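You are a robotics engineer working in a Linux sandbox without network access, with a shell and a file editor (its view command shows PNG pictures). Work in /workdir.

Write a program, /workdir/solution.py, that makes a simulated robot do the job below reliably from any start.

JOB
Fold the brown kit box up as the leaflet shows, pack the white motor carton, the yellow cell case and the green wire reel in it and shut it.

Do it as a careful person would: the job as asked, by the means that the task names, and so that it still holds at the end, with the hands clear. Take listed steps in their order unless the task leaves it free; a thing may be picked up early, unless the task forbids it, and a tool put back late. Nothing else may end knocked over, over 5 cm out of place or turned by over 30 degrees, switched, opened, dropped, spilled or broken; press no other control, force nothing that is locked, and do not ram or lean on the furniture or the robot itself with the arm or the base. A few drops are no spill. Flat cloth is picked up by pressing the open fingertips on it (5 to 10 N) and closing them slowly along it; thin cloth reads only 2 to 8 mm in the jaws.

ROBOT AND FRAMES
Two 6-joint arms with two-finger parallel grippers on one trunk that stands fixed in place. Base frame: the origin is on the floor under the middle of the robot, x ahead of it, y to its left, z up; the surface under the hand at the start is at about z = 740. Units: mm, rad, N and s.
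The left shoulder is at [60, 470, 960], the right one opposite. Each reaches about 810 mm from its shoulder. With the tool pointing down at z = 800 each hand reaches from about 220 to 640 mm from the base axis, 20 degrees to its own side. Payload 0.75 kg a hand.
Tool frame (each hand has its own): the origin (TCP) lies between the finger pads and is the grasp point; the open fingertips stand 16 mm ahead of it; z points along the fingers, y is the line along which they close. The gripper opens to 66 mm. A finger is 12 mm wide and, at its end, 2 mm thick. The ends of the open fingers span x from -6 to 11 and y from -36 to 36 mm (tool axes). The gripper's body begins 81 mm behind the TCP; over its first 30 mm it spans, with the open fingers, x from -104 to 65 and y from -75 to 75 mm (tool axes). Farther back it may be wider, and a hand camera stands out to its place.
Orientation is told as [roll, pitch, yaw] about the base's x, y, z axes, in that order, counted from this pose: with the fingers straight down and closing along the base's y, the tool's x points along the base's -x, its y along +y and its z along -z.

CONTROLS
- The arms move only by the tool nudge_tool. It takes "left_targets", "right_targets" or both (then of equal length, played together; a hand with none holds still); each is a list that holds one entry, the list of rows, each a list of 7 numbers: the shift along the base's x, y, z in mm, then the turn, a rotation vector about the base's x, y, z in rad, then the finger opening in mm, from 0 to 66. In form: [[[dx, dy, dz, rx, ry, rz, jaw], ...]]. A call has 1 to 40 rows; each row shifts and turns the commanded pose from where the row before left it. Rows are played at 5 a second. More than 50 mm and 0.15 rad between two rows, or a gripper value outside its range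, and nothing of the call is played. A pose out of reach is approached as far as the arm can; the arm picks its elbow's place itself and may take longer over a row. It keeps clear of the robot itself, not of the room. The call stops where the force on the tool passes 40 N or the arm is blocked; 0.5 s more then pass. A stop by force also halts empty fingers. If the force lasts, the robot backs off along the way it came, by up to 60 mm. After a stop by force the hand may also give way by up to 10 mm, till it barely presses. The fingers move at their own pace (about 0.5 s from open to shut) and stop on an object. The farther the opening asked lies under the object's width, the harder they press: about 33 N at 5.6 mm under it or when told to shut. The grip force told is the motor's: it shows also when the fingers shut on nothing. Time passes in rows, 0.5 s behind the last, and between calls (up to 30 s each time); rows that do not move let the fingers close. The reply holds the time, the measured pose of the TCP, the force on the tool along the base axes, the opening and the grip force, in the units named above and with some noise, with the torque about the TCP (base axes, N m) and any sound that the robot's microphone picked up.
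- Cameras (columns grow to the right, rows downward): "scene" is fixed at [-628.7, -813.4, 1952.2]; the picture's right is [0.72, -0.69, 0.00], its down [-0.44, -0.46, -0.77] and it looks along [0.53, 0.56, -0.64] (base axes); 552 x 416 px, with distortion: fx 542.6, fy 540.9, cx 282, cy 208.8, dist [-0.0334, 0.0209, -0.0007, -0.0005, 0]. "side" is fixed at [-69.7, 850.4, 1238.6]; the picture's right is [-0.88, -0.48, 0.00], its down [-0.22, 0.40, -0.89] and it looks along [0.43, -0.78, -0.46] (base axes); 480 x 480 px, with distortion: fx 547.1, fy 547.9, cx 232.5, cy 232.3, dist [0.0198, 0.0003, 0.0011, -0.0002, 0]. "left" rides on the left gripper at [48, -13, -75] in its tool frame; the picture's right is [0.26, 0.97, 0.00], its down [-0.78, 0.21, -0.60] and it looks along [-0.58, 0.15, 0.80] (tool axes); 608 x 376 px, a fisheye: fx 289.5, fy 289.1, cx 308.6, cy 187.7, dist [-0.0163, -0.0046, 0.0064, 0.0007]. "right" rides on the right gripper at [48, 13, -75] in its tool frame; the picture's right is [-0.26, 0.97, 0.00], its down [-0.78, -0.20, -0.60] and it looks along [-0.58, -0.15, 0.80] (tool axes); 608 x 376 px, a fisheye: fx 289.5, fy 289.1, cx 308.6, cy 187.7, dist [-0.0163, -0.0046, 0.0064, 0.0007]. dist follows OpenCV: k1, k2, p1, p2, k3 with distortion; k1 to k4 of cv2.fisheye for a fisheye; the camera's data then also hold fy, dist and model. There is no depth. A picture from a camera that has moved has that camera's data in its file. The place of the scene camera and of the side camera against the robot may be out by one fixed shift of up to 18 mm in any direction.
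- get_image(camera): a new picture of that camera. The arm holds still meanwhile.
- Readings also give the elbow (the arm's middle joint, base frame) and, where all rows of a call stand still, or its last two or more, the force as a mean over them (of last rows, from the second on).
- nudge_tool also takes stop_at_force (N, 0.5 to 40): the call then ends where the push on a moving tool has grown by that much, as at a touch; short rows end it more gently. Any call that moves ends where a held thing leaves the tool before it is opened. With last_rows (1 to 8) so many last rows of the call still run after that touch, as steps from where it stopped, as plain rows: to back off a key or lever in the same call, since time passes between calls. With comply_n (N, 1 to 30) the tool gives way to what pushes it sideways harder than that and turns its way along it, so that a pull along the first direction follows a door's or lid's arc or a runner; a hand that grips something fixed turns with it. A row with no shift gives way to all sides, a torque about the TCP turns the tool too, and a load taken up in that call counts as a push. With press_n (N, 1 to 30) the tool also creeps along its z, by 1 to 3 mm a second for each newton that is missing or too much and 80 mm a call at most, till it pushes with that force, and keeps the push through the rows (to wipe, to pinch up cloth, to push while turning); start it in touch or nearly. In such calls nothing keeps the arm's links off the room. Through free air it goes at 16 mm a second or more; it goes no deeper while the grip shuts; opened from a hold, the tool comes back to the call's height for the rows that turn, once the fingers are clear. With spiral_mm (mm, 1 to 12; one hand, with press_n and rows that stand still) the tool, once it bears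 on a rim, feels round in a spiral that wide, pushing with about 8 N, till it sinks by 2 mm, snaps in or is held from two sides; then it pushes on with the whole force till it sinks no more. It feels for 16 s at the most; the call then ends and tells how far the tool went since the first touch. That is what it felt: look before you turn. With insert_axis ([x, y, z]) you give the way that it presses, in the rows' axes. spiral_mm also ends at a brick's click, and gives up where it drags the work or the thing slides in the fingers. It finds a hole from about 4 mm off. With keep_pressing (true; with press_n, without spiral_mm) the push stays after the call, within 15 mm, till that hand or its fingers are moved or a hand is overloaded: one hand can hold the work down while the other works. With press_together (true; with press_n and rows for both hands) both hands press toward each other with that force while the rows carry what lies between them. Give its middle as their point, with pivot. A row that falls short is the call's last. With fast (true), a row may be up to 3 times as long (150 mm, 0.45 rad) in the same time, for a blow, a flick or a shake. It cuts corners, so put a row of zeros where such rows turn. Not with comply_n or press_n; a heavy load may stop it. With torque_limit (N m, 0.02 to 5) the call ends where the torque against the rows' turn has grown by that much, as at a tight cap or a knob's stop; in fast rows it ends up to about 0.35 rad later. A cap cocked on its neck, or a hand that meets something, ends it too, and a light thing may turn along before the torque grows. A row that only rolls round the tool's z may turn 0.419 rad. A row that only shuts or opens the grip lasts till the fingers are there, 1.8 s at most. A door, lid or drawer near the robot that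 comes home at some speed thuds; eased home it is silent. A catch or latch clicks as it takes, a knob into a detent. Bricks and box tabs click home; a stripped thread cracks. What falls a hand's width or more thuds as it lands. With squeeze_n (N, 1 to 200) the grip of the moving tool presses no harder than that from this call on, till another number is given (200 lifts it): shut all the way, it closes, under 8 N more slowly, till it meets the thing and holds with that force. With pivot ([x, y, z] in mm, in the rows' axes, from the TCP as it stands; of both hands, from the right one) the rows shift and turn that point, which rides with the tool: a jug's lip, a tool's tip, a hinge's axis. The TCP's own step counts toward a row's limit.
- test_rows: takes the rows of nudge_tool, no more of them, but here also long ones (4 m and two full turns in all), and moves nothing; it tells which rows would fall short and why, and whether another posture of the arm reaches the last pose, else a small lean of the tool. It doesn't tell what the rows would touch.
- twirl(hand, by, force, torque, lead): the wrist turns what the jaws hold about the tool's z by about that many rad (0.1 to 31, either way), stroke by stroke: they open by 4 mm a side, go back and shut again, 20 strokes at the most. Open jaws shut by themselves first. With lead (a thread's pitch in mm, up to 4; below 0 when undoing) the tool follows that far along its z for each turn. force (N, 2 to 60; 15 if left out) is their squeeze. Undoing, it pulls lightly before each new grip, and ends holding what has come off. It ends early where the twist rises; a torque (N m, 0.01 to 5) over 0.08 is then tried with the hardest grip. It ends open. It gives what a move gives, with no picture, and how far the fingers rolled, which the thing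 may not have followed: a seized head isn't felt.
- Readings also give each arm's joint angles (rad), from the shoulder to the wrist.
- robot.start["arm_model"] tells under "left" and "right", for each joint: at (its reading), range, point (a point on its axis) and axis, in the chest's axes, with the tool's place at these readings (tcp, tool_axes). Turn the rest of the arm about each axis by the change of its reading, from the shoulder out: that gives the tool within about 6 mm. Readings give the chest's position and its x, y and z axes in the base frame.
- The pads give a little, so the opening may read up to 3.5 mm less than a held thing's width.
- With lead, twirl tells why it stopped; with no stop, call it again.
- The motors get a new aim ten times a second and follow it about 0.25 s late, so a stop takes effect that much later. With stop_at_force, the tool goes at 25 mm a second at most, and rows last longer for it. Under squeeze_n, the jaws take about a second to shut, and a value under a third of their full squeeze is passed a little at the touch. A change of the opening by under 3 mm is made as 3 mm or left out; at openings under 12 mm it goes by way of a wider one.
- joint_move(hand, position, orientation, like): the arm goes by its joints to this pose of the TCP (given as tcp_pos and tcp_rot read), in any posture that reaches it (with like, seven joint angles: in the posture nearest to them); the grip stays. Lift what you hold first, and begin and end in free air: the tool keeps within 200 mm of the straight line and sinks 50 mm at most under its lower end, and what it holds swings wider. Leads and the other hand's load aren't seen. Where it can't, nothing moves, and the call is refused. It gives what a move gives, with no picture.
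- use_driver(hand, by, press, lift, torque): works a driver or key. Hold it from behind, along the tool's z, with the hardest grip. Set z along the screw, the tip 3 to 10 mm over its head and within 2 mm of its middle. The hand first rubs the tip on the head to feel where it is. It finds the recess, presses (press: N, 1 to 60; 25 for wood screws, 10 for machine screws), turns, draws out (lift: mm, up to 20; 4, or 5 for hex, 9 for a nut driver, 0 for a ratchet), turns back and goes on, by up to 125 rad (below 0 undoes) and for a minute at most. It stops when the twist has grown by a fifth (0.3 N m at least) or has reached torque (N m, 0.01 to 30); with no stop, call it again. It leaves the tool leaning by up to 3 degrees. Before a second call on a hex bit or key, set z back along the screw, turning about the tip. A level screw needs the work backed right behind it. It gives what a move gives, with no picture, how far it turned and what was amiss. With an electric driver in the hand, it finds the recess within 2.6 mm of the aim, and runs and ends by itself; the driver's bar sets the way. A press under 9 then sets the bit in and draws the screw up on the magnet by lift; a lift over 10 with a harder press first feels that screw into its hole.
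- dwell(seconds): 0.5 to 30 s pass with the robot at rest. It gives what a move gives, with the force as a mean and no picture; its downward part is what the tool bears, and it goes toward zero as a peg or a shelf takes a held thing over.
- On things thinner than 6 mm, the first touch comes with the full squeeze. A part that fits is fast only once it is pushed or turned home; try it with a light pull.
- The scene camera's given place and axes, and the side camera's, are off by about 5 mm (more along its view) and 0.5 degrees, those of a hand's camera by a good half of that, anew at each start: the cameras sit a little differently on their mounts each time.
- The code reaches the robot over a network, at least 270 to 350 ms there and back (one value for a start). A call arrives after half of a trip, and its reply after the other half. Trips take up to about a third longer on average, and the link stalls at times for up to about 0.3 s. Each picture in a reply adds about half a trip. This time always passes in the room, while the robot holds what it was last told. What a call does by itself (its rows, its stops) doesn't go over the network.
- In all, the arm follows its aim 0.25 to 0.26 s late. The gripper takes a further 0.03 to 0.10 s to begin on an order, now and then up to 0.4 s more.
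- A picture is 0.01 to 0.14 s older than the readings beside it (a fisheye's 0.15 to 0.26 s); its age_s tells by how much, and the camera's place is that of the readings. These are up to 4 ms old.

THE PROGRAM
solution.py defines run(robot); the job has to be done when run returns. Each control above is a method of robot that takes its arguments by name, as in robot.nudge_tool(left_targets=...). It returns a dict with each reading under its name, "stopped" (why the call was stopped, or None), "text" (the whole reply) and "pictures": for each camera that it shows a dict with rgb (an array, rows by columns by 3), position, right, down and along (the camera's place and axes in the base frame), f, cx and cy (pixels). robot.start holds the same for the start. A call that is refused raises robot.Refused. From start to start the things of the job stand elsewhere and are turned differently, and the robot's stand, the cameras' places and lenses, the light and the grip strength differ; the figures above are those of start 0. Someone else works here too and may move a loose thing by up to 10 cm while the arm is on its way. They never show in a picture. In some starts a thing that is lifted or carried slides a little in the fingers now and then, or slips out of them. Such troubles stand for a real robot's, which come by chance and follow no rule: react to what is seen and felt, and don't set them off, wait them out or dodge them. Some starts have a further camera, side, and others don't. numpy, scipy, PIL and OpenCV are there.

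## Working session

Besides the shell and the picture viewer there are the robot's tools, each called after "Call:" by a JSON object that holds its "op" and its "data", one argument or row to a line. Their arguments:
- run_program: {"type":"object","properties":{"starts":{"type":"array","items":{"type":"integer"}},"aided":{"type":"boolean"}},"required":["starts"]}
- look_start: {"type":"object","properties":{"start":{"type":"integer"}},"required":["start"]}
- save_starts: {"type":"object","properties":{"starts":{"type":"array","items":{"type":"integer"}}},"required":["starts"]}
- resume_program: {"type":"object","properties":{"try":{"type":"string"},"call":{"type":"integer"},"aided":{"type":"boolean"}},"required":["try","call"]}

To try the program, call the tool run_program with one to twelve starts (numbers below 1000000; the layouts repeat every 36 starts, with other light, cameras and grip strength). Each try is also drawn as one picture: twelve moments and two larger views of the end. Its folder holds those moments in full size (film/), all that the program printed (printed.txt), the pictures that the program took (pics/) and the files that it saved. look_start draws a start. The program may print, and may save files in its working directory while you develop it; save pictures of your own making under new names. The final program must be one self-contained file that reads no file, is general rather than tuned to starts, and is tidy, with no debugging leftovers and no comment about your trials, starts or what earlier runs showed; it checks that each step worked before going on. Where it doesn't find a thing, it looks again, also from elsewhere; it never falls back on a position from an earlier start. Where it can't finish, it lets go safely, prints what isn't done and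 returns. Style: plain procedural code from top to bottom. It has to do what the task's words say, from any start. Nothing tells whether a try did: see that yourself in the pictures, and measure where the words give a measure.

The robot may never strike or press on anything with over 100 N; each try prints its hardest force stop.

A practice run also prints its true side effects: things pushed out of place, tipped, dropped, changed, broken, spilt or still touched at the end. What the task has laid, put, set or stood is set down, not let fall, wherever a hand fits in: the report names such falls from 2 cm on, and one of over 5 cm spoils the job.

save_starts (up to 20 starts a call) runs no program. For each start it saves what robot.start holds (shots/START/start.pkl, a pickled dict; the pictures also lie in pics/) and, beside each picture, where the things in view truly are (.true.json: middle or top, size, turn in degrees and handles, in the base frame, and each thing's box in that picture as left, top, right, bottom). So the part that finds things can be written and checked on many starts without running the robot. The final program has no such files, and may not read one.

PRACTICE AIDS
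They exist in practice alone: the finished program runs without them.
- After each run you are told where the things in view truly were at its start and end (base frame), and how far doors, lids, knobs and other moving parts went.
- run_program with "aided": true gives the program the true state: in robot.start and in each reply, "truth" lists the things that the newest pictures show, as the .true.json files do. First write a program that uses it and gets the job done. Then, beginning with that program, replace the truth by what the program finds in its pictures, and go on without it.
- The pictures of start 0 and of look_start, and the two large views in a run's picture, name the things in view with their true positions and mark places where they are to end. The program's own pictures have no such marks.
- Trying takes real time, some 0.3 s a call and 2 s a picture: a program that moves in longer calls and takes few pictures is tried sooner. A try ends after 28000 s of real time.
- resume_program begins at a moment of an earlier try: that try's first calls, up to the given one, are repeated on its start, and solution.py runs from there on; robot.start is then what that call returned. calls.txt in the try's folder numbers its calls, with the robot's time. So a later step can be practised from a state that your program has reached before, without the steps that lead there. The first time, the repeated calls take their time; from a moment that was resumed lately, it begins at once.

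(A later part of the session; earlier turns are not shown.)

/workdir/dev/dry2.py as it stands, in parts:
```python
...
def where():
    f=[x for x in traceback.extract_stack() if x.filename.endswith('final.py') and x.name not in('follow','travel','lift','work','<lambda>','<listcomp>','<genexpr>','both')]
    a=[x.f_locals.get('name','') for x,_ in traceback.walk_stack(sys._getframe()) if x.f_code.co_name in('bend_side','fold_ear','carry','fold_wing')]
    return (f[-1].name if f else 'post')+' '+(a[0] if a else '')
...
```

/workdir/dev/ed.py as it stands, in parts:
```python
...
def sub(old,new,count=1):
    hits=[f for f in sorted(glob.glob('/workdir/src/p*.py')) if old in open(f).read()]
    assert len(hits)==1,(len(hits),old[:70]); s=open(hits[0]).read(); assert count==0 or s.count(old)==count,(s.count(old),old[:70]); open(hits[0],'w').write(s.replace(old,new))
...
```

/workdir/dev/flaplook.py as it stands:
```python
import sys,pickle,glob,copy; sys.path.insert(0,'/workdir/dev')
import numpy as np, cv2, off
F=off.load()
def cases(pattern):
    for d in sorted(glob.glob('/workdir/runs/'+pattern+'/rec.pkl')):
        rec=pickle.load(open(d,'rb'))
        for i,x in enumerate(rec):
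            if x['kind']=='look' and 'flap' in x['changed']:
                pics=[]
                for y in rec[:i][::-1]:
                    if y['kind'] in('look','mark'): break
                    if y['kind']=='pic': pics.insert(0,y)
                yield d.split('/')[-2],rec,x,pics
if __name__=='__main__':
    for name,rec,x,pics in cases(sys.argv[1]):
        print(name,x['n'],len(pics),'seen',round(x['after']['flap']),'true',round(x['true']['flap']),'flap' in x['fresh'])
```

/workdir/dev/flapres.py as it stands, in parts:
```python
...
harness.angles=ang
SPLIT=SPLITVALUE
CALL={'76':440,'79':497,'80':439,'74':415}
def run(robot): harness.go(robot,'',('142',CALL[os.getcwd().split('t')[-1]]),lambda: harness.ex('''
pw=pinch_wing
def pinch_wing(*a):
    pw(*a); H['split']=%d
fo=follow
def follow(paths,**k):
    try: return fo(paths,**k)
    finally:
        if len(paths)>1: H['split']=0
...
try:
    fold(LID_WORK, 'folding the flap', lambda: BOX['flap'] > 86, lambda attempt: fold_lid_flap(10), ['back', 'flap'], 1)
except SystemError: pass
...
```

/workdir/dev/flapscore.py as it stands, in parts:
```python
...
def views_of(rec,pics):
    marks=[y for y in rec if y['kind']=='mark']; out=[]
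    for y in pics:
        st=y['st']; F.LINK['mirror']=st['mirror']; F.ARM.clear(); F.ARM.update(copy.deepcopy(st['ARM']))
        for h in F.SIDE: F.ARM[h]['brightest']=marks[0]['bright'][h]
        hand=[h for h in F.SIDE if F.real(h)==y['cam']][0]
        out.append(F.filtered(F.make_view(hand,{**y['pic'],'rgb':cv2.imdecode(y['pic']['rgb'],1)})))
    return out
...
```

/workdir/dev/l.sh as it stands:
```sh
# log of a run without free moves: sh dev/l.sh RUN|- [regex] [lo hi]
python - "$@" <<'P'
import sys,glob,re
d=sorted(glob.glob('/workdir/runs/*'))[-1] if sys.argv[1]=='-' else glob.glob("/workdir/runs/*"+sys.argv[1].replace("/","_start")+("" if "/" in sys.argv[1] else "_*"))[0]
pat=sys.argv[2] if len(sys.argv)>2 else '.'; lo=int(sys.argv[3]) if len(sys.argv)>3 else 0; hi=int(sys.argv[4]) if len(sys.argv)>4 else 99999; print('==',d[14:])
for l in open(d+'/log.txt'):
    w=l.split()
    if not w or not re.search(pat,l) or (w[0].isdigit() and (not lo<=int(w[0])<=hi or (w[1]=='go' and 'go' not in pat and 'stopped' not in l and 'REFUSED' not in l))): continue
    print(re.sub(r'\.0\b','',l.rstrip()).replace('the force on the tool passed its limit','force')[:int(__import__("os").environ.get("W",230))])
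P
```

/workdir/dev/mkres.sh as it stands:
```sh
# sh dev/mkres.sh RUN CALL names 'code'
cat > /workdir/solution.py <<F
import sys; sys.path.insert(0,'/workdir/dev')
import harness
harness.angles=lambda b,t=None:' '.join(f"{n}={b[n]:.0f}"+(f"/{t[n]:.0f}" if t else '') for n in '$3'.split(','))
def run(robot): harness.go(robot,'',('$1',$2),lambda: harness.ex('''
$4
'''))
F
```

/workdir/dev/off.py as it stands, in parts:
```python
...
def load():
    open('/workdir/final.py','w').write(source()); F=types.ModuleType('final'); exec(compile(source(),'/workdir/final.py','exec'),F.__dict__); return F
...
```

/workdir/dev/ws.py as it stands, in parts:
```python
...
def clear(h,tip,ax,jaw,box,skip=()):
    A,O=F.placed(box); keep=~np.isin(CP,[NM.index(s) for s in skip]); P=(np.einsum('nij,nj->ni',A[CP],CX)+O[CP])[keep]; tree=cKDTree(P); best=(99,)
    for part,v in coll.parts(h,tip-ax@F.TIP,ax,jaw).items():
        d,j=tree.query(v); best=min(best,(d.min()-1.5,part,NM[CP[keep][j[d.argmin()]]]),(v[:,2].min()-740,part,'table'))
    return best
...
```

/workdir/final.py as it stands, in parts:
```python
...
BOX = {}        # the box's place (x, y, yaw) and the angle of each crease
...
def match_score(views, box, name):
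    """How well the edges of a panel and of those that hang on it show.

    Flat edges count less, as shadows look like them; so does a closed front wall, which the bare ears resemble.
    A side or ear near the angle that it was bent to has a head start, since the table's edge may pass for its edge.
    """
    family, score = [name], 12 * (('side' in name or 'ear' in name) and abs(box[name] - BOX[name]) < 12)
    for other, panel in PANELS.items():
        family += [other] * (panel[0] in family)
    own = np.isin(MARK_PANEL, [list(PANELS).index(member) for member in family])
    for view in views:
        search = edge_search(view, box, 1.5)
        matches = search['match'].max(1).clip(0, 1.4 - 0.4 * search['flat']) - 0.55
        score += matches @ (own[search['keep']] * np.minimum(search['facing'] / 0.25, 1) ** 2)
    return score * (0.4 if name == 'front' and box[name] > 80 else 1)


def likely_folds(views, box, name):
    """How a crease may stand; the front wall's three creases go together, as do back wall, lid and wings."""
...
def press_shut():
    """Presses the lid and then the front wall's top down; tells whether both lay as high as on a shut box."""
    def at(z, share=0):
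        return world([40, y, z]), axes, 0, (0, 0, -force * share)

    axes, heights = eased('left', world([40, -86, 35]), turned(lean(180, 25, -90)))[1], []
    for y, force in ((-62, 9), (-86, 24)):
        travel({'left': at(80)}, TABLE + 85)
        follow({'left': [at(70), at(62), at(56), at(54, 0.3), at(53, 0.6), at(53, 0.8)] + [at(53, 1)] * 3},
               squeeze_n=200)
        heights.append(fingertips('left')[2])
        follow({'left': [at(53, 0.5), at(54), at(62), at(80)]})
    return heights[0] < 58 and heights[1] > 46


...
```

```bash
cd /workdir; cat dev/ed.py; sed -n 186,270p final.py; sed -n 318,346p final.py
```

```text
import glob
def sub(old,new,count=1):
    hits=[f for f in sorted(glob.glob('/workdir/src/p*.py')) if old in open(f).read()]
    assert len(hits)==1,(len(hits),old[:70]); s=open(hits[0]).read(); assert count==0 or s.count(old)==count,(s.count(old),old[:70]); open(hits[0],'w').write(s.replace(old,new))
def func(name,new):
    import re
    for f in sorted(glob.glob('/workdir/src/p*.py')):
        s=open(f).read(); m=re.search(r'^def '+name+r'\(.*?(?=^\S|\Z)',s[:],re.S|re.M)
        if m:
            a=s.index('def '+name+'(') if s.startswith('def '+name+'(') else s.index('\ndef '+name+'(')+1; r=re.search(r'\n(?=\S)',s[a:]); b=a+r.end() if r else len(s)
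            tail='\n\n\n' if r else '\n\n'
            open(f,'w').write(s[:a]+(new.strip('\n')+tail if new.strip() else '')+s[b:]); return
    raise KeyError(name)
def take_over(mirror):
    """Starts afresh. With mirror -1 the program works in the room's mirror image, with the hands swapped."""
    LINK['mirror'] = mirror
    for hand in SIDE:
        ARM[hand] = {'calibration': np.zeros(12), 'way': np.zeros(6), 'jaw': 66, 'brightest': -9, 'load': None}
        reset_command(hand)


def command_row(hand, tip, axes, jaw, push=(0, 0, 0), at=TIP):
    """A row that brings the fingertips truly there and pushes so at a point of the tool, for all the arm's give."""
    arm, push = ARM[hand], np.array(push, float)
    offsets = arm['calibration'][:6]
    q = inverse(hand, tip - axes @ TIP, axes, arm['q'] + offsets)
    if q is None or (q - offsets < JOINT_LOW).any() or (q - offsets > JOINT_HIGH).any():
        raise Trouble(f'the {real(hand)} hand cannot reach the place')
    step = q - offsets - arm['q'] + 0.25 * joint_torques(hand, q, push - arm['push'], at) / STIFFNESS
    moved = np.clip(np.abs(step) / 0.0015, 0, 1)
    way = (1 - moved) * arm['way'] + moved * np.sign(step)
    arm.update(q=q - offsets, way=way, push=push, jaw=jaw, last=(tip, axes, jaw, push, at))
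    own = weight(hand, q)
    band = DEAD_BAND + LOADED_BAND * np.abs(own - joint_torques(hand, q, push, at))
    if push[2] < -7:    # a firm press has to outweigh the shoulder's friction while that joint lifts
        push = push + [0, 0, 800 * min(0, way[1]) * STIFFNESS[1] * band[1] / np.hypot(*(tip - shoulder(hand))[:2])]
    lead = band * way + joint_torques(hand, q, push, at) / STIFFNESS - SAG * own
    (old_tcp, old_axes), (tcp, tool) = arm['command'], forward(hand, arm['q'] + lead)
    shift, spin = tcp - old_tcp, rotvec(tool @ old_axes.T)
    shift, spin = unit(shift) * min(np.linalg.norm(shift), 49), unit(spin) * min(np.linalg.norm(spin), 0.148)
    arm['command'] = old_tcp + shift, rotation(spin) @ old_axes
    m = LINK['mirror']
    return np.r_[shift * [1, m, 1], spin * [m, 1, m], jaw].tolist()


def has_eased_off():
    """Whether a hand that should press hard hardly presses: overloaded between two calls, the robot lets up untold."""
    return any(ARM[hand]['push'][2] < -18 and LINK['reply'][real(hand) + '_force'][2] < 6 for hand in SIDE)


def follow(paths, **options):
    """Plays each hand's path of (tip, axes, jaw[, push[, at]]); a shorter path holds its end."""
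    count = max(len(path) for path in paths.values())
    paths = {hand: (path + path[-1:] * count)[:count] for hand, path in paths.items()}
    for start in range(0, count, 40):
        kept = {hand: dict(ARM[hand]) for hand in paths}
        try:
            rows = {real(hand) + '_targets': [[command_row(hand, *pose) for pose in path[start:start + 40]]]
                    for hand, path in paths.items()}
            if 'would fall short' in call('test_rows', **rows)['text']:
                raise Trouble('a pose is out of reach')
            reply = call('nudge_tool', **rows, **options)
        except (Trouble, LINK['robot'].Refused) as why:
            ARM.update(kept)
            raise Trouble(str(why)) from None
        stop = (reply['stopped'] or 'out of reach' in reply['text'] and 'a pose was out of reach'
                or has_eased_off() and 'the robot has eased off')
        if stop:
            for hand in SIDE:
                reset_command(hand)
            if 'left the tool' not in stop:
                raise Trouble(stop)
            played = start + int(stop.split('row ')[1].split()[0])
            return follow({hand: paths[hand][min(played, count - 1):] if hand in paths else [ARM[hand]['last']]
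                           for hand in SIDE}, **options)


def straight(start, end, jaw, twist=0.1):
    """A straight path between two poses."""
    shift, spin = end[0] - start[0], rotvec(end[1] @ start[1].T)
    count = int(max(np.linalg.norm(shift) / 35, np.linalg.norm(spin) / twist)) + 1
    return [(start[0] + shift * k, rotation(spin * k) @ start[1], jaw) for k in np.arange(1, count + 1) / count]


def swing(hand, start, end, jaw):
    """A free path whose turn follows the joints, so that the wrist never wraps round."""
    first = inverse(hand, start[0] - start[1] @ TIP, start[1], ARM[hand]['q'])
    last = inverse(hand, end[0] - end[1] @ TIP, end[1])
    if first is None or last is None:
        raise Trouble(f'the {real(hand)} hand cannot reach the place')
    poses = [forward(hand, first + (last - first) * k)[1] for k in np.linspace(0, 1, 9)]
    spin = sum(np.linalg.norm(rotvec(a @ b.T)) for a, b in zip(poses, poses[1:]))
    count = int(max(np.linalg.norm(end[0] - start[0]) / 35, spin / 0.11)) + 1
    return [(start[0] + (end[0] - start[0]) * k, forward(hand, first + (last - first) * k)[1], jaw)
            for k in np.arange(1, count + 1) / count]


def correct_command(hand, before):
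def cut_blank():
    """For each panel: parent, hinge point, hinge axis, outline, and its edges (o free, h hinge, c cut, - unused)."""
    panels = {
        'base': (None, None, None, [(86.5, -91.5), (86.5, 91.5), (-86.5, 91.5), (-86.5, -91.5)], '----'),
        'front': ('base', (0, -91.5), (-1, 0), [(87.5, -91.5), (-87.5, -91.5), (-87.5, -140.5), (87.5, -140.5)],
                  'hc-c'),
        'top': ('front', (0, -140.5), (-1, 0), [(83, -140.5), (-83, -140.5), (-83, -147.4), (83, -147.4)], '----'),
        'inner': ('top', (0, -147.4), (-1, 0),
                  [(83, -147.4), (-83, -147.4), (-80, -193), (-64, -193), (-63, -196), (-31, -196), (-30, -193),
                   (30, -193), (31, -196), (63, -196), (64, -193), (80, -193)], '-oo-o-o-o-oo'),
        'back': ('base', (0, 91.5), (1, 0), [(-87.5, 91.5), (87.5, 91.5), (87.5, 140.6), (-87.5, 140.6)], 'hc-c'),
        'lid': ('back', (0, 140.6), (1, 0), [(-82, 140.2), (82, 140.2), (82, 313.5), (-82, 313.5)], 'h---'),
        'flap': ('lid', (0, 313.5), (1, 0), [(-76, 313.5), (76, 313.5), (66, 353.7), (-66, 353.7)], 'hooo')}
    for s, end in ((1, '+'), (-1, '-')):
        for name, parent, point, axis, outline, edges in (
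                ('side', 'base', (86.5, 0), (0, -1), [(86.5, 88), (86.5, -88), (135.5, -88), (135.5, 88)], 'h-o-'),
                ('front ear', 'side' + end, (0, -88), (-1, 0),
                 [(133.5, -87.3), (89.5, -87.3), (89.5, -147.5), (122.5, -147.5), (133.5, -127)], 'hcooo'),
                ('back ear', 'side' + end, (0, 88), (1, 0),
                 [(89.5, 88), (134, 88), (134, 126), (122.5, 144.5), (89.5, 144.5)], 'hoooc'),
                ('wing', 'lid', (82, 0), (0, -1),
                 [(82, 304), (82, 147), (95, 151), (110.5, 167.5), (122.5, 190), (122.5, 293)], 'h-oooo')):
            outline = [(s * x, y) for x, y in outline]
            if s < 0:
                outline, edges = outline[1::-1] + outline[:1:-1], edges[0] + edges[:0:-1]
            panels[name + end] = (parent, (s * point[0], point[1]), (axis[0], s * axis[1]), outline, edges)
    return panels
```

```bash
cd /workdir; cat > /tmp/e.py <<'E'
from ed import *
sub('''    Flat edges count less, as shadows look like them; so does a closed front wall, which the bare ears resemble.
    A side or ear near the angle that it was bent to has a head start, since the table's edge may pass for its edge.
''','''    Flat edges count less, as shadows look like them; so do a closed front wall, which the bare ears resemble, and a
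    folded flap, which the wings resemble. A side or ear near the angle that it was bent to has a head start, since
    the table's edge may pass for its edge.
''')
sub('''    return score * (0.4 if name == 'front' and box[name] > 80 else 1)
''','''    return score * ({'front': 0.4, 'flap': 0.55}.get(name, 1) if box[name] > 80 else 1)
''')
sub('''    """Presses the lid and then the front wall's top down; tells whether both lay as high as on a shut box."""
''','''    """Presses the lid and then the front wall's top down; tells whether the lid sank in behind the standing wall."""
''')
sub('''    return heights[0] < 58 and heights[1] > 46
''','''    return heights[0] < min(heights[1] - 2, 58) and heights[1] > 46
''')
E
cd dev; PYTHONPATH=. python /tmp/e.py; python -c "import off; off.load()"; cat > /tmp/fs2.py <<'E'
import sys; sys.path.insert(0,'/workdir/dev')
from flapscore import *
for name,rec,x,pics in cases(sys.argv[1]):
    if len(pics)<6: continue
    v=views_of(rec,pics[-6:]); F.BOX.clear(); F.BOX.update(x['before']); b=dict(x['after'])
    G=F.likely_folds(v,b,'flap'); s=np.array([F.match_score(v,g,'flap') for g in G]); A=np.array([g['flap'] for g in G])
    f=lambda m:(lambda i:f'{A[i]:.0f}:{s[i]:.0f}')(np.argmax(np.where(m,s,-99)))
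    print(name,x['n'],'true',round(x['true']['flap']),'pick',A[s.argmax()],'low',f(A<50),'mid',f((A>=50)&(A<=80)),'high',f(A>80))
E
python /tmp/fs2.py '1[345]*'
```

```text
Traceback (most recent call last):
  File "/tmp/fs2.py", line 5, in <module>
    v=views_of(rec,pics[-6:]); F.BOX.clear(); F.BOX.update(x['before']); b=dict(x['after'])
  File "/workdir/dev/flapscore.py", line 8, in views_of
    hand=[h for h in F.SIDE if F.real(h)==y['cam']][0]
         ~~~~~~~~~~~~~~~~~~~~~~~~~~~~~~~~~~~~~~~~~~^^^
IndexError: list index out of range
```

```bash
cd /workdir/dev; python /tmp/fs2.py '1[45]*'; python /tmp/fs2.py '132*' 2>&1 | tail -8
```

```text
140_start14 588 true 96 pick 78.0 low 30:12 mid 78:45 high 96:33
140_start17 444 true 96 pick 78.0 low 33:6 mid 78:40 high 96:33
140_start2 456 true 95 pick 78.0 low 48:14 mid 78:41 high 96:31
140_start20 576 true 98 pick 78.0 low 42:6 mid 78:44 high 96:37
140_start28 491 true 94 pick 96.0 low 0:13 mid 78:24 high 96:31
140_start33 497 true 97 pick 78.0 low 48:8 mid 78:42 high 93:31
140_start35 530 true 96 pick 96.0 low 0:19 mid 78:27 high 96:31
140_start5 563 true 95 pick 78.0 low 33:17 mid 78:54 high 96:39
142_start74 446 true 98 pick 96.0 low 48:9 mid 78:29 high 96:35
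142_start76 469 true 29 pick 30.0 low 30:71 mid 72:35 high 96:22
142_start79 526 true 27 pick 27.0 low 27:71 mid 69:34 high 96:13
142_start80 470 true 29 pick 33.0 low 33:55 mid 51:19 high 96:14
144_start76 527 true 100 pick 96.0 low 15:-1 mid 78:18 high 96:26
145_start79 526 true 94 pick 78.0 low 30:9 mid 78:32 high 96:24
146_start80 470 true 95 pick 96.0 low 0:10 mid 78:28 high 96:30
147_start76 471 true 98 pick 96.0 low 48:0 mid 78:23 high 96:25
148_start74 446 true 96 pick 96.0 low 0:10 mid 78:26 high 96:35
154_start118 653 true 19 pick 21.0 low 21:37 mid 78:34 high 96:24
```

```bash
cd /workdir; cat > /tmp/e.py <<'E'
from ed import *
sub('''    return score * ({'front': 0.4, 'flap': 0.55}.get(name, 1) if box[name] > 80 else 1)
''','''    doubted_from, share = {'front': (80, 0.4), 'flap': (45, 0.55)}.get(name, (0, 1))
    return score * (share if box[name] > doubted_from else 1)
''')
E
cd dev; PYTHONPATH=. python /tmp/e.py; python -c "import off; off.load()"; python /tmp/fs2.py '1[45]*'; cd ..; diff final.py good_149.py
sh dev/mkres.sh 154 624 back,lid,flap,wing+,wing- "fold(LID_WORK, 'folding the flap', lambda: BOX['flap'] > 86, fold_lid_flap, ['back', 'flap'])
fold(LID_WORK, 'wing', lambda: BOX['wing-'] > 66, lambda attempt: fold_wing('wing-', (96, 64), 130 + 2 * attempt), ['back', 'wing-'])
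bring_to(TRAY)
pack()
shut()
print('done')"; cat solution.py
```

```text
140_start14 588 true 96 pick 96.0 low 30:12 mid 78:25 high 96:33
140_start17 444 true 96 pick 96.0 low 33:6 mid 78:22 high 96:33
140_start2 456 true 95 pick 96.0 low 42:12 mid 78:23 high 96:31
140_start20 576 true 98 pick 96.0 low 42:6 mid 78:24 high 96:37
140_start28 491 true 94 pick 96.0 low 0:13 mid 78:13 high 96:31
140_start33 497 true 97 pick 93.0 low 42:8 mid 78:23 high 93:31
140_start35 530 true 96 pick 96.0 low 0:19 mid 78:15 high 96:31
140_start5 563 true 95 pick 96.0 low 33:17 mid 78:30 high 96:39
142_start74 446 true 98 pick 96.0 low 0:7 mid 78:16 high 96:35
142_start76 469 true 29 pick 30.0 low 30:71 mid 72:19 high 96:22
142_start79 526 true 27 pick 27.0 low 27:71 mid 69:19 high 96:13
142_start80 470 true 29 pick 33.0 low 33:55 mid 51:11 high 96:14
144_start76 527 true 100 pick 96.0 low 48:-1 mid 78:10 high 96:26
145_start79 526 true 94 pick 96.0 low 30:9 mid 78:17 high 96:24
146_start80 470 true 95 pick 96.0 low 0:10 mid 78:16 high 96:30
147_start76 471 true 98 pick 96.0 low 48:0 mid 78:13 high 96:25
148_start74 446 true 96 pick 96.0 low 0:10 mid 78:15 high 96:35
154_start118 653 true 19 pick 21.0 low 21:37 mid 78:19 high 96:24
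785,787c785,786
<     Flat edges count less, as shadows look like them; so do a closed front wall, which the bare ears resemble, and a
<     folded flap, which the wings resemble. A side or ear near the angle that it was bent to has a head start, since
<     the table's edge may pass for its edge.
---
>     Flat edges count less, as shadows look like them; so does a closed front wall, which the bare ears resemble.
>     A side or ear near the angle that it was bent to has a head start, since the table's edge may pass for its edge.
797,798c796
<     doubted_from, share = {'front': (80, 0.4), 'flap': (45, 0.55)}.get(name, (0, 1))
<     return score * (share if box[name] > doubted_from else 1)
---
>     return score * (0.4 if name == 'front' and box[name] > 80 else 1)
1440c1438
<     """Presses the lid and then the front wall's top down; tells whether the lid sank in behind the standing wall."""
---
>     """Presses the lid and then the front wall's top down; tells whether both lay as high as on a shut box."""
1451c1449
<     return heights[0] < min(heights[1] - 2, 58) and heights[1] > 46
---
>     return heights[0] < 58 and heights[1] > 46
import sys; sys.path.insert(0,'/workdir/dev')
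import harness
harness.angles=lambda b,t=None:' '.join(f"{n}={b[n]:.0f}"+(f"/{t[n]:.0f}" if t else '') for n in 'back,lid,flap,wing+,wing-'.split(','))
def run(robot): harness.go(robot,'',('154',624),lambda: harness.ex('''
fold(LID_WORK, 'folding the flap', lambda: BOX['flap'] > 86, fold_lid_flap, ['back', 'flap'])
fold(LID_WORK, 'wing', lambda: BOX['wing-'] > 66, lambda attempt: fold_wing('wing-', (96, 64), 130 + 2 * attempt), ['back', 'wing-'])
bring_to(TRAY)
pack()
shut()
print('done')
'''))
```

Call:
{"op": "resume_program", "data": {
  "try": "154_start118",
  "call": 624,
  "aided": true
}}

```text
start 118: the program ran to its end; ended at 1241 s after 43 calls; force stops 0; side effects: none; picture: runs/155_start118/film.png
truly, at the start (base frame, mm): brown kit box middle [461.0, 8.0, 741.0], turned 154.0 degrees; white motor carton middle [537.0, 289.0, 755.0], turned 47.0 degrees; brown kit box inside top [460.0, 7.0, 743.0], turned 154.0 degrees; yellow cell case middle [412.0, -428.0, 751.0], turned 173.0 degrees; green wire reel middle [292.0, 293.0, 754.0], turned -179.0 degrees; brown kit box right lid wing middle [268.0, -153.0, 741.0], turned to 0.0 degrees (shut 90.0, open 0.0); brown kit box lid middle [360.0, -195.0, 741.0], turned to 0.0 degrees (shut 90.0, open 0.0); brown kit box back wall middle [409.0, -96.0, 741.0], turned to -0.0 degrees (shut 90.0, open 0.0); brown kit box right back ear middle [310.0, -46.0, 741.0], turned to 0.0 degrees (shut 90.0, open 0.0); brown kit box right front ear middle [414.0, 163.0, 741.0], turned to -0.0 degrees (shut 90.0, open 0.0); brown kit box lid flap middle [313.0, -291.0, 741.0], turned to 0.0 degrees (shut 90.0, open 0.0); brown kit box left lid wing middle [449.0, -243.0, 741.0],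 turned to 0.0 degrees (shut 90.0, open 0.0); brown kit box right side middle [361.0, 58.0, 741.0], turned to 0.0 degrees (shut 90.0, open 0.0); brown kit box left back ear middle [509.0, -145.0, 741.0], turned to 0.0 degrees (shut 90.0, open 0.0); brown kit box wall top middle [525.0, 137.0, 741.0], turned to -0.0 degrees (shut 90.0, open 0.0); brown kit box front wall middle [513.0, 112.0, 741.0], turned to -0.0 degrees (shut 90.0, open 0.0)
truly, at the end (base frame, mm): brown kit box middle [372.0, 416.0, 764.0], turned 161.0 degrees; white motor carton middle [531.0, 371.0, 755.0], turned 0.0 degrees; brown kit box inside top [371.0, 415.0, 766.0], turned 161.0 degrees; yellow cell case middle [412.0, -428.0, 751.0], turned 173.0 degrees; green wire reel middle [308.0, 371.0, 754.0], turned -164.0 degrees; brown kit box lid flap middle [353.0, 194.0, 959.0], turned to 27.5 degrees (shut 90.0, open 0.0); brown kit box lid middle [343.0, 244.0, 868.0], turned to 18.5 degrees (shut 90.0, open 0.0); brown kit box right lid wing middle [271.0, 284.0, 903.0], turned to 72.8 degrees (shut 90.0, open 0.0); brown kit box left lid wing middle [436.0, 211.0, 843.0], turned to -1.3 degrees (shut 90.0, open 0.0); brown kit box left back ear middle [402.0, 312.0, 772.0], turned to 88.4 degrees (shut 90.0, open 0.0); brown kit box back wall middle [340.0, 311.0, 780.0], turned to 41.3 degrees (shut 90.0, open 0.0); brown kit box right back ear middle [296.0, 348.0, 803.0], turned to 87.7 degrees (shut 90.0, open 0.0); brown kit box left side middle [456.0, 388.0, 765.0], turned to 91.4 degrees (shut 90.0, open 0.0); brown kit box right side middle [299.0, 441.0, 811.0], turned to 91.2 degrees (shut 90.0, open 0.0); brown kit box wall top middle [412.0, 496.0, 812.0], turned to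 87.4 degrees (shut 90.0, open 0.0); brown kit box inner wall middle [405.0, 495.0, 789.0], turned to 91.8 degrees (shut 90.0, open 0.0)
truly, parts that move: brown kit box right lid wing turns from 90 (shut) to 0 (open) degrees: 0 at the start, 0 to 128.9 on the way, 72.8 at the end; brown kit box lid turns from 90 (shut) to 0 (open) degrees: 0 at the start, -1.1 to 39.3 on the way, 18.5 at the end; brown kit box back wall turns from 90 (shut) to 0 (open) degrees: -0 at the start, -2.2 to 75 on the way, 41.3 at the end; brown kit box right back ear turns from 90 (shut) to 0 (open) degrees: 0 at the start, -74 to 153.6 on the way, 87.7 at the end; brown kit box right front ear turns from 90 (shut) to 0 (open) degrees: -0 at the start, -74 to 154.2 on the way, 89.6 at the end; brown kit box lid flap turns from 90 (shut) to 0 (open) degrees: 0 at the start, 0 to 37.2 on the way, 27.5 at the end; brown kit box left lid wing turns from 90 (shut) to 0 (open) degrees: 0 at the start, -1.4 to 0.8 on the way, -1.3 at the end; brown kit box right side turns from 90 (shut) to 0 (open) degrees: 0 at the start, 0 to 159.6 on the way, 91.2 at the end
folding the flap: a pose was out of reach
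trouble the box is not to be seen
```

```bash
cd /workdir; W=240 sh dev/l.sh 155/118 "go|." 620 700; cat runs/155_start118/calls.txt | sed -n '620,670p' | cut -c1-120
```

```text
== 155_start118
test says every row is in reach
626 go pinch_wing:1177 r [-145.2 189 129.7] d[-1.2 0.6 1.6] r[-0.3 -0.3 0.1] F[1 6 3] g65.9
628 pinch_wing:1181 r [-51.3 175.6 137.8] d[0.7 -1.4 1.8] r[-0.3 -0.2 -0] F[0 0 -0] g1.9
630 go fold_lid_flap:1220 l [-44.8 240.4 223.7] d[-0.8 1.1 0.5] r[0 0.3 0.2] F[-2 1 3] g0
632 fold_lid_flap:1221 l [-30.9 206.9 184.2] d[-4.9 19.9 19.6] r[0.4 2.6 -2.2] F[6 4 9] g9.6 | r [-52.3 172.8 135.6] d[-0.3 -4.2 -0.5] r[-0.1 -0.2 -0.8] F[3 -4 -3] g2.2
635 fold_lid_flap:1224 l [-36.9 211.4 211.9] d[7.1 5.5 -22.8] r[2.3 -2.6 1.2] F[4 -1 -21] g63.3
637 fold_lid_flap:1226 r [-50.9 164.7 158.5] d[97.1 -12.3 22.4] r[-0.2 -3.9 -2.4] F[-0 -2 0] g56.2  ["right hand out of reach, approached as far as the arm can: row 1 (row 1: the arm can't take that pose from this posture; short by 0 mm and
639 let_go:1464 r [-52.1 173.7 207.2] d[-1.2 9 -21.3] r[-0.2 0.2 0.1] F[-0 -3 -4] g65.9
641 go look:838 l [285.4 -12.4 283.5] d[0.3 -0.4 16.9] r[-0.7 1.4 0.5] F[-6 -2 1] g65.9 | r [-149.2 204 243] d[-1.5 9.6 -23.6] r[-0.9 0 -0.5] F[2 -7 2] g65.9
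645 go look:838 l [331.2 -11.6 265.6] d[0.1 -0.1 -1] r[-0.1 -0.5 0.4] F[-5 -3 0] g65.9 | r [-175.6 230.5 265.7] d[0.7 0 -0.9] r[-0.1 0.2 0.3] F[1 -7 1] g65.9
649 go look:838 l [279.2 -121.2 266.7] d[-0.2 -1.4 0.1] r[0.1 0 -0.2] F[5 6 -3] g65.9 | r [-228.6 121.9 263.5] d[-0.7 -0.3 -3.1] r[0.3 0.1 0] F[1 7 -4] g65.9
653 go look:838 l [251.9 39 266.4] d[-0.8 -0.8 -0.2] r[0.2 0.2 -0] F[-8 -1 2] g65.9 | r [-86.3 201.3 267.3] d[0.8 -0.6 0.8] r[-0.1 0 -0.1] F[3 -7 2] g65.9
657 go look:838 l [293.5 -47.9 266.6] d[0.8 0.1 0] r[-0.1 0.1 0.2] F[-6 -3 1] g65.9 | r [-179.7 177.6 265] d[0.8 -0.1 -1.5] r[-0.2 0 -0.3] F[2 -7 2] g65.9
661 go look:838 l [331.8 -11.4 267.1] d[0.8 0.2 0.5] r[-0 -0.4 0.2] F[-7 -4 2] g65.9 | r [-176.2 231.2 265.7] d[0.1 0.7 -0.8] r[-0.2 0.1 -0.2] F[1 -8 1] g65.9
665 go look:838 l [281.6 -119.8 264.5] d[2.2 -0 -2.1] r[0.4 -0.2 0.1] F[3 3 -1] g65.9 | r [-229.1 123 266.5] d[-1.1 0.8 -0.1] r[0.1 -0.2 -0.1] F[2 7 -4] g65.9
TROUBLE the box is not to be seen
wall 475 t 1240.1
620 1145.7 s get_image
621 1146.2 s test_rows
622 1149.2 s nudge_tool
623 1149.5 s get_image
624 1150.0 s get_image
625 1150.7 s test_rows
626 1157.5 s nudge_tool
627 1157.8 s test_rows
628 1162.3 s nudge_tool
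629 1162.6 s test_rows
630 1167.0 s nudge_tool
631 1167.4 s test_rows
632 1176.1 s nudge_tool
633 1178.9 s dwell
634 1179.2 s test_rows
635 1183.3 s nudge_tool
636 1183.7 s test_rows
637 1186.2 s nudge_tool
638 1186.5 s test_rows
639 1188.5 s nudge_tool
640 1188.9 s test_rows
641 1194.3 s nudge_tool
642 1194.6 s get_image
643 1195.1 s get_image
644 1195.6 s test_rows
645 1198.6 s nudge_tool
646 1199.0 s get_image
647 1199.5 s get_image
648 1200.0 s test_rows
649 1202.2 s nudge_tool
650 1202.5 s get_image
651 1203.1 s get_image
652 1224.5 s test_rows
653 1228.4 s nudge_tool
654 1228.7 s get_image
655 1229.3 s get_image
656 1229.8 s test_rows
657 1232.6 s nudge_tool
658 1232.9 s get_image
659 1233.5 s get_image
660 1234.1 s test_rows
661 1236.5 s nudge_tool
662 1236.8 s get_image
663 1237.4 s get_image
664 1237.9 s test_rows
665 1240.1 s nudge_tool
666 1240.4 s get_image
667 1240.9 s get_image
```

View /workdir/runs/155_start118/film.png

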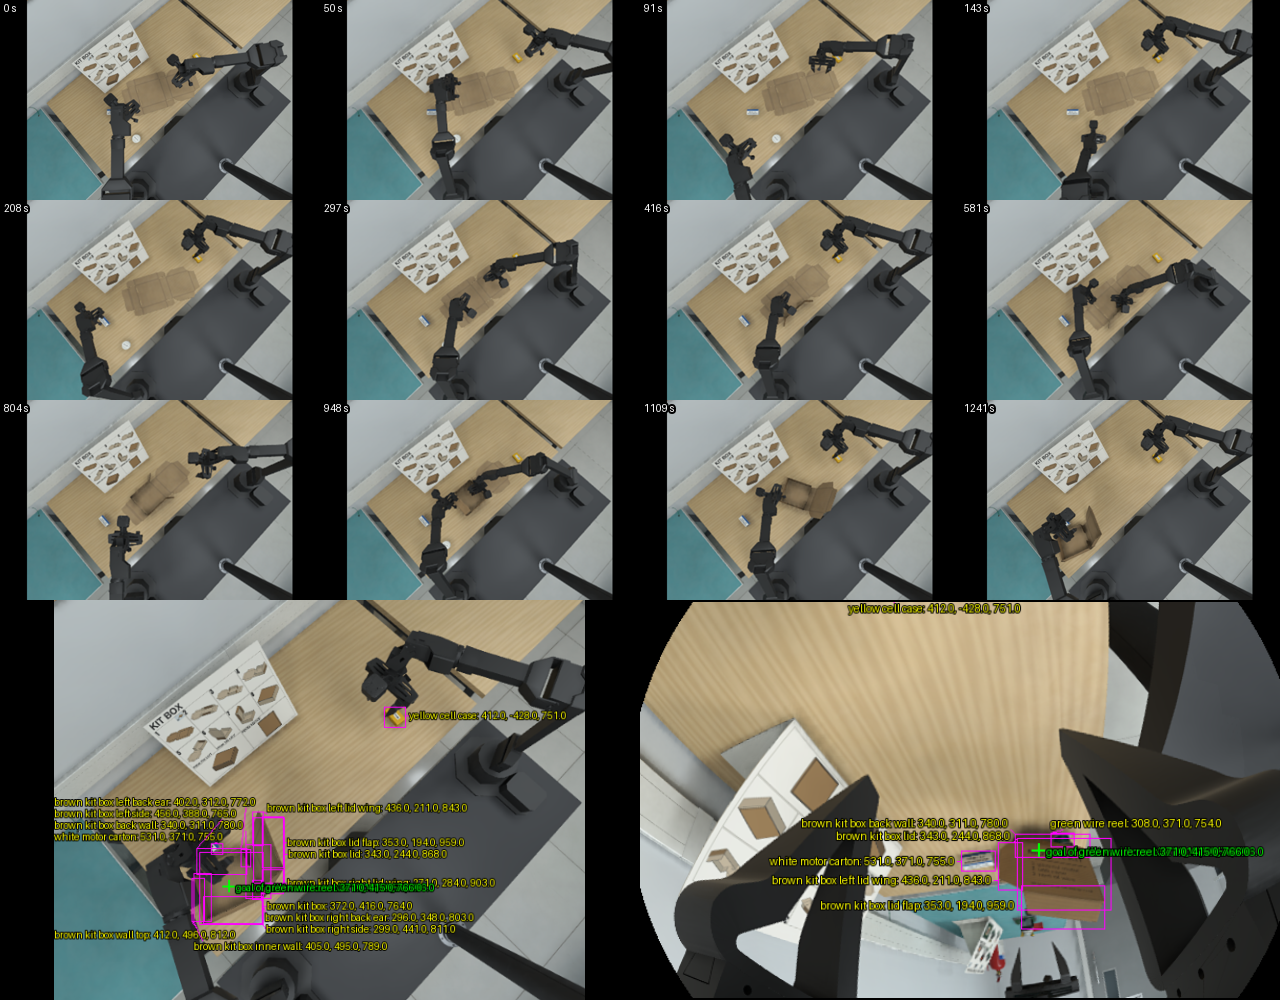

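```bash
cd /workdir; cat > /tmp/cnt.py <<'E'
import glob,re
for d in sorted(glob.glob('/workdir/runs/149_*')+glob.glob('/workdir/runs/15[013]_*')):
    L=[l.split() for l in open(d+'/calls.txt')]; s=''.join({'test_rows':'t','nudge_tool':'n','get_image':'g','dwell':'D'}.get(w[-1],'?') for w in L if len(w)>2)
    # flap step: dwell, exit, right exit, two lifts, then a look from three stands
    m=re.findall(r'D(?:tn){4}(?:(?:tn)+gg){3}',s)
    print(d.split('/')[-1][4:],len(m),end=' | ')
E
python /tmp/cnt.py; echo
sed -e "s/SPLIT=SPLITVALUE/SPLIT=2/" -e "s/('142',CALL\[os.getcwd().split('t')\[-1\]\])/('154',624)/" -e "s/lambda attempt: fold_lid_flap(10)/fold_lid_flap/" dev/flapres.py > solution.py; tail -22 solution.py
```

```text
start82 1 | start83 1 | start84 1 | start85 1 | start86 1 | start87 1 | start88 1 | start89 1 | start90 1 | start91 1 | start100 1 | start101 1 | start102 1 | start103 1 | start92 1 | start93 1 | start94 1 | start95 1 | start96 1 | start97 1 | start98 1 | start99 1 | start104 1 | start105 1 | start106 1 | start107 1 | start108 1 | start109 1 | start110 1 | start111 2 | start112 1 | start113 1 | start114 1 | start115 1 | start116 1 | start117 1 | start118 1 | start119 1 | start120 1 | start121 1 | start122 1 | start123 1 | start124 1 | start125 1 | 
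harness.angles=ang
SPLIT=2
CALL={'76':440,'79':497,'80':439,'74':415}
def run(robot): harness.go(robot,'',('154',624),lambda: harness.ex('''
pw=pinch_wing
def pinch_wing(*a):
    pw(*a); H['split']=%d
fo=follow
def follow(paths,**k):
    try: return fo(paths,**k)
    finally:
        if len(paths)>1: H['split']=0
if H is not None and %d:
    cl=call
    def call(c,**k):
        r=cl(c,**k)
        if c=='nudge_tool' and H.get('split') and r['stopped']: raise SystemError('stop')
        return r
try:
    fold(LID_WORK, 'folding the flap', lambda: BOX['flap'] > 86, fold_lid_flap, ['back', 'flap'], 1)
except SystemError: pass
'''%(SPLIT,SPLIT)))
```

Call:
{"op": "resume_program", "data": {
  "try": "154_start118",
  "call": 624,
  "aided": true
}}

```text
start 118: the program ran to its end; ended at 1243 s after 85 calls; force stops 0; side effects: none; picture: runs/156_start118/film.png
truly, at the start (base frame, mm): brown kit box middle [461.0, 8.0, 741.0], turned 154.0 degrees; white motor carton middle [537.0, 289.0, 755.0], turned 47.0 degrees; brown kit box inside top [460.0, 7.0, 743.0], turned 154.0 degrees; yellow cell case middle [412.0, -428.0, 751.0], turned 173.0 degrees; green wire reel middle [292.0, 293.0, 754.0], turned -179.0 degrees; brown kit box right lid wing middle [268.0, -153.0, 741.0], turned to 0.0 degrees (shut 90.0, open 0.0); brown kit box lid middle [360.0, -195.0, 741.0], turned to 0.0 degrees (shut 90.0, open 0.0); brown kit box back wall middle [409.0, -96.0, 741.0], turned to -0.0 degrees (shut 90.0, open 0.0); brown kit box right back ear middle [310.0, -46.0, 741.0], turned to 0.0 degrees (shut 90.0, open 0.0); brown kit box right front ear middle [414.0, 163.0, 741.0], turned to -0.0 degrees (shut 90.0, open 0.0); brown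 kit box lid flap middle [313.0, -291.0, 741.0], turned to 0.0 degrees (shut 90.0, open 0.0); brown kit box left lid wing middle [449.0, -243.0, 741.0], turned to 0.0 degrees (shut 90.0, open 0.0); brown kit box right side middle [361.0, 58.0, 741.0], turned to 0.0 degrees (shut 90.0, open 0.0); brown kit box left back ear middle [509.0, -145.0, 741.0], turned to 0.0 degrees (shut 90.0, open 0.0); brown kit box wall top middle [525.0, 137.0, 741.0], turned to -0.0 degrees (shut 90.0, open 0.0); brown kit box front wall middle [513.0, 112.0, 741.0], turned to -0.0 degrees (shut 90.0, open 0.0)
truly, at the end (base frame, mm): brown kit box middle [445.0, -23.0, 741.0], turned 112.0 degrees; white motor carton middle [531.0, 371.0, 755.0], turned 0.0 degrees; brown kit box inside top [444.0, -23.0, 743.0], turned 112.0 degrees; yellow cell case middle [412.0, -428.0, 751.0], turned 173.0 degrees; green wire reel middle [308.0, 371.0, 754.0], turned -164.0 degrees; brown kit box left lid wing middle [317.0, -182.0, 848.0], turned to 1.4 degrees (shut 90.0, open 0.0); brown kit box lid flap middle [230.0, -108.0, 936.0], turned to 13.2 degrees (shut 90.0, open 0.0); brown kit box lid middle [281.0, -88.0, 845.0], turned to 17.3 degrees (shut 90.0, open 0.0); brown kit box left back ear middle [384.0, -110.0, 765.0], turned to 87.8 degrees (shut 90.0, open 0.0); brown kit box left side middle [477.0, -102.0, 766.0], turned to 91.4 degrees (shut 90.0, open 0.0); brown kit box back wall middle [342.0, -63.0, 757.0], turned to 39.4 degrees (shut 90.0, open 0.0); brown kit box right side middle [414.0, 57.0, 766.0], turned to 91.3 degrees (shut 90.0, open 0.0); brown kit box right lid wing middle [261.0, -1.0, 858.0], turned to 72.9 degrees (shut 90.0, open 0.0); brown kit box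 wall top middle [528.0, 10.0, 791.0], turned to 87.4 degrees (shut 90.0, open 0.0); brown kit box right back ear middle [341.0, -1.0, 765.0], turned to 87.6 degrees (shut 90.0, open 0.0); brown kit box inner wall middle [524.0, 9.0, 767.0], turned to 91.8 degrees (shut 90.0, open 0.0)
truly, parts that move: brown kit box right lid wing turns from 90 (shut) to 0 (open) degrees: 0 at the start, 0 to 73 on the way, 72.9 at the end; brown kit box lid turns from 90 (shut) to 0 (open) degrees: 0 at the start, 0 to 33.9 on the way, 17.3 at the end; brown kit box back wall turns from 90 (shut) to 0 (open) degrees: -0 at the start, -0 to 47.4 on the way, 39.4 at the end; brown kit box right back ear turns from 90 (shut) to 0 (open) degrees: 0 at the start, 0 to 88 on the way, 87.6 at the end; brown kit box right front ear turns from 90 (shut) to 0 (open) degrees: -0 at the start, -0 to -0 on the way, -0 at the end; brown kit box lid flap turns from 90 (shut) to 0 (open) degrees: 0 at the start, 0 to 32.5 on the way, 13.2 at the end; brown kit box left lid wing turns from 90 (shut) to 0 (open) degrees: 0 at the start, 0 to 1.5 on the way, 1.4 at the end; brown kit box right side turns from 90 (shut) to 0 (open) degrees: 0 at the start, 0 to 91.3 on the way, 91.3 at the end
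trouble folding the flap did not work
```

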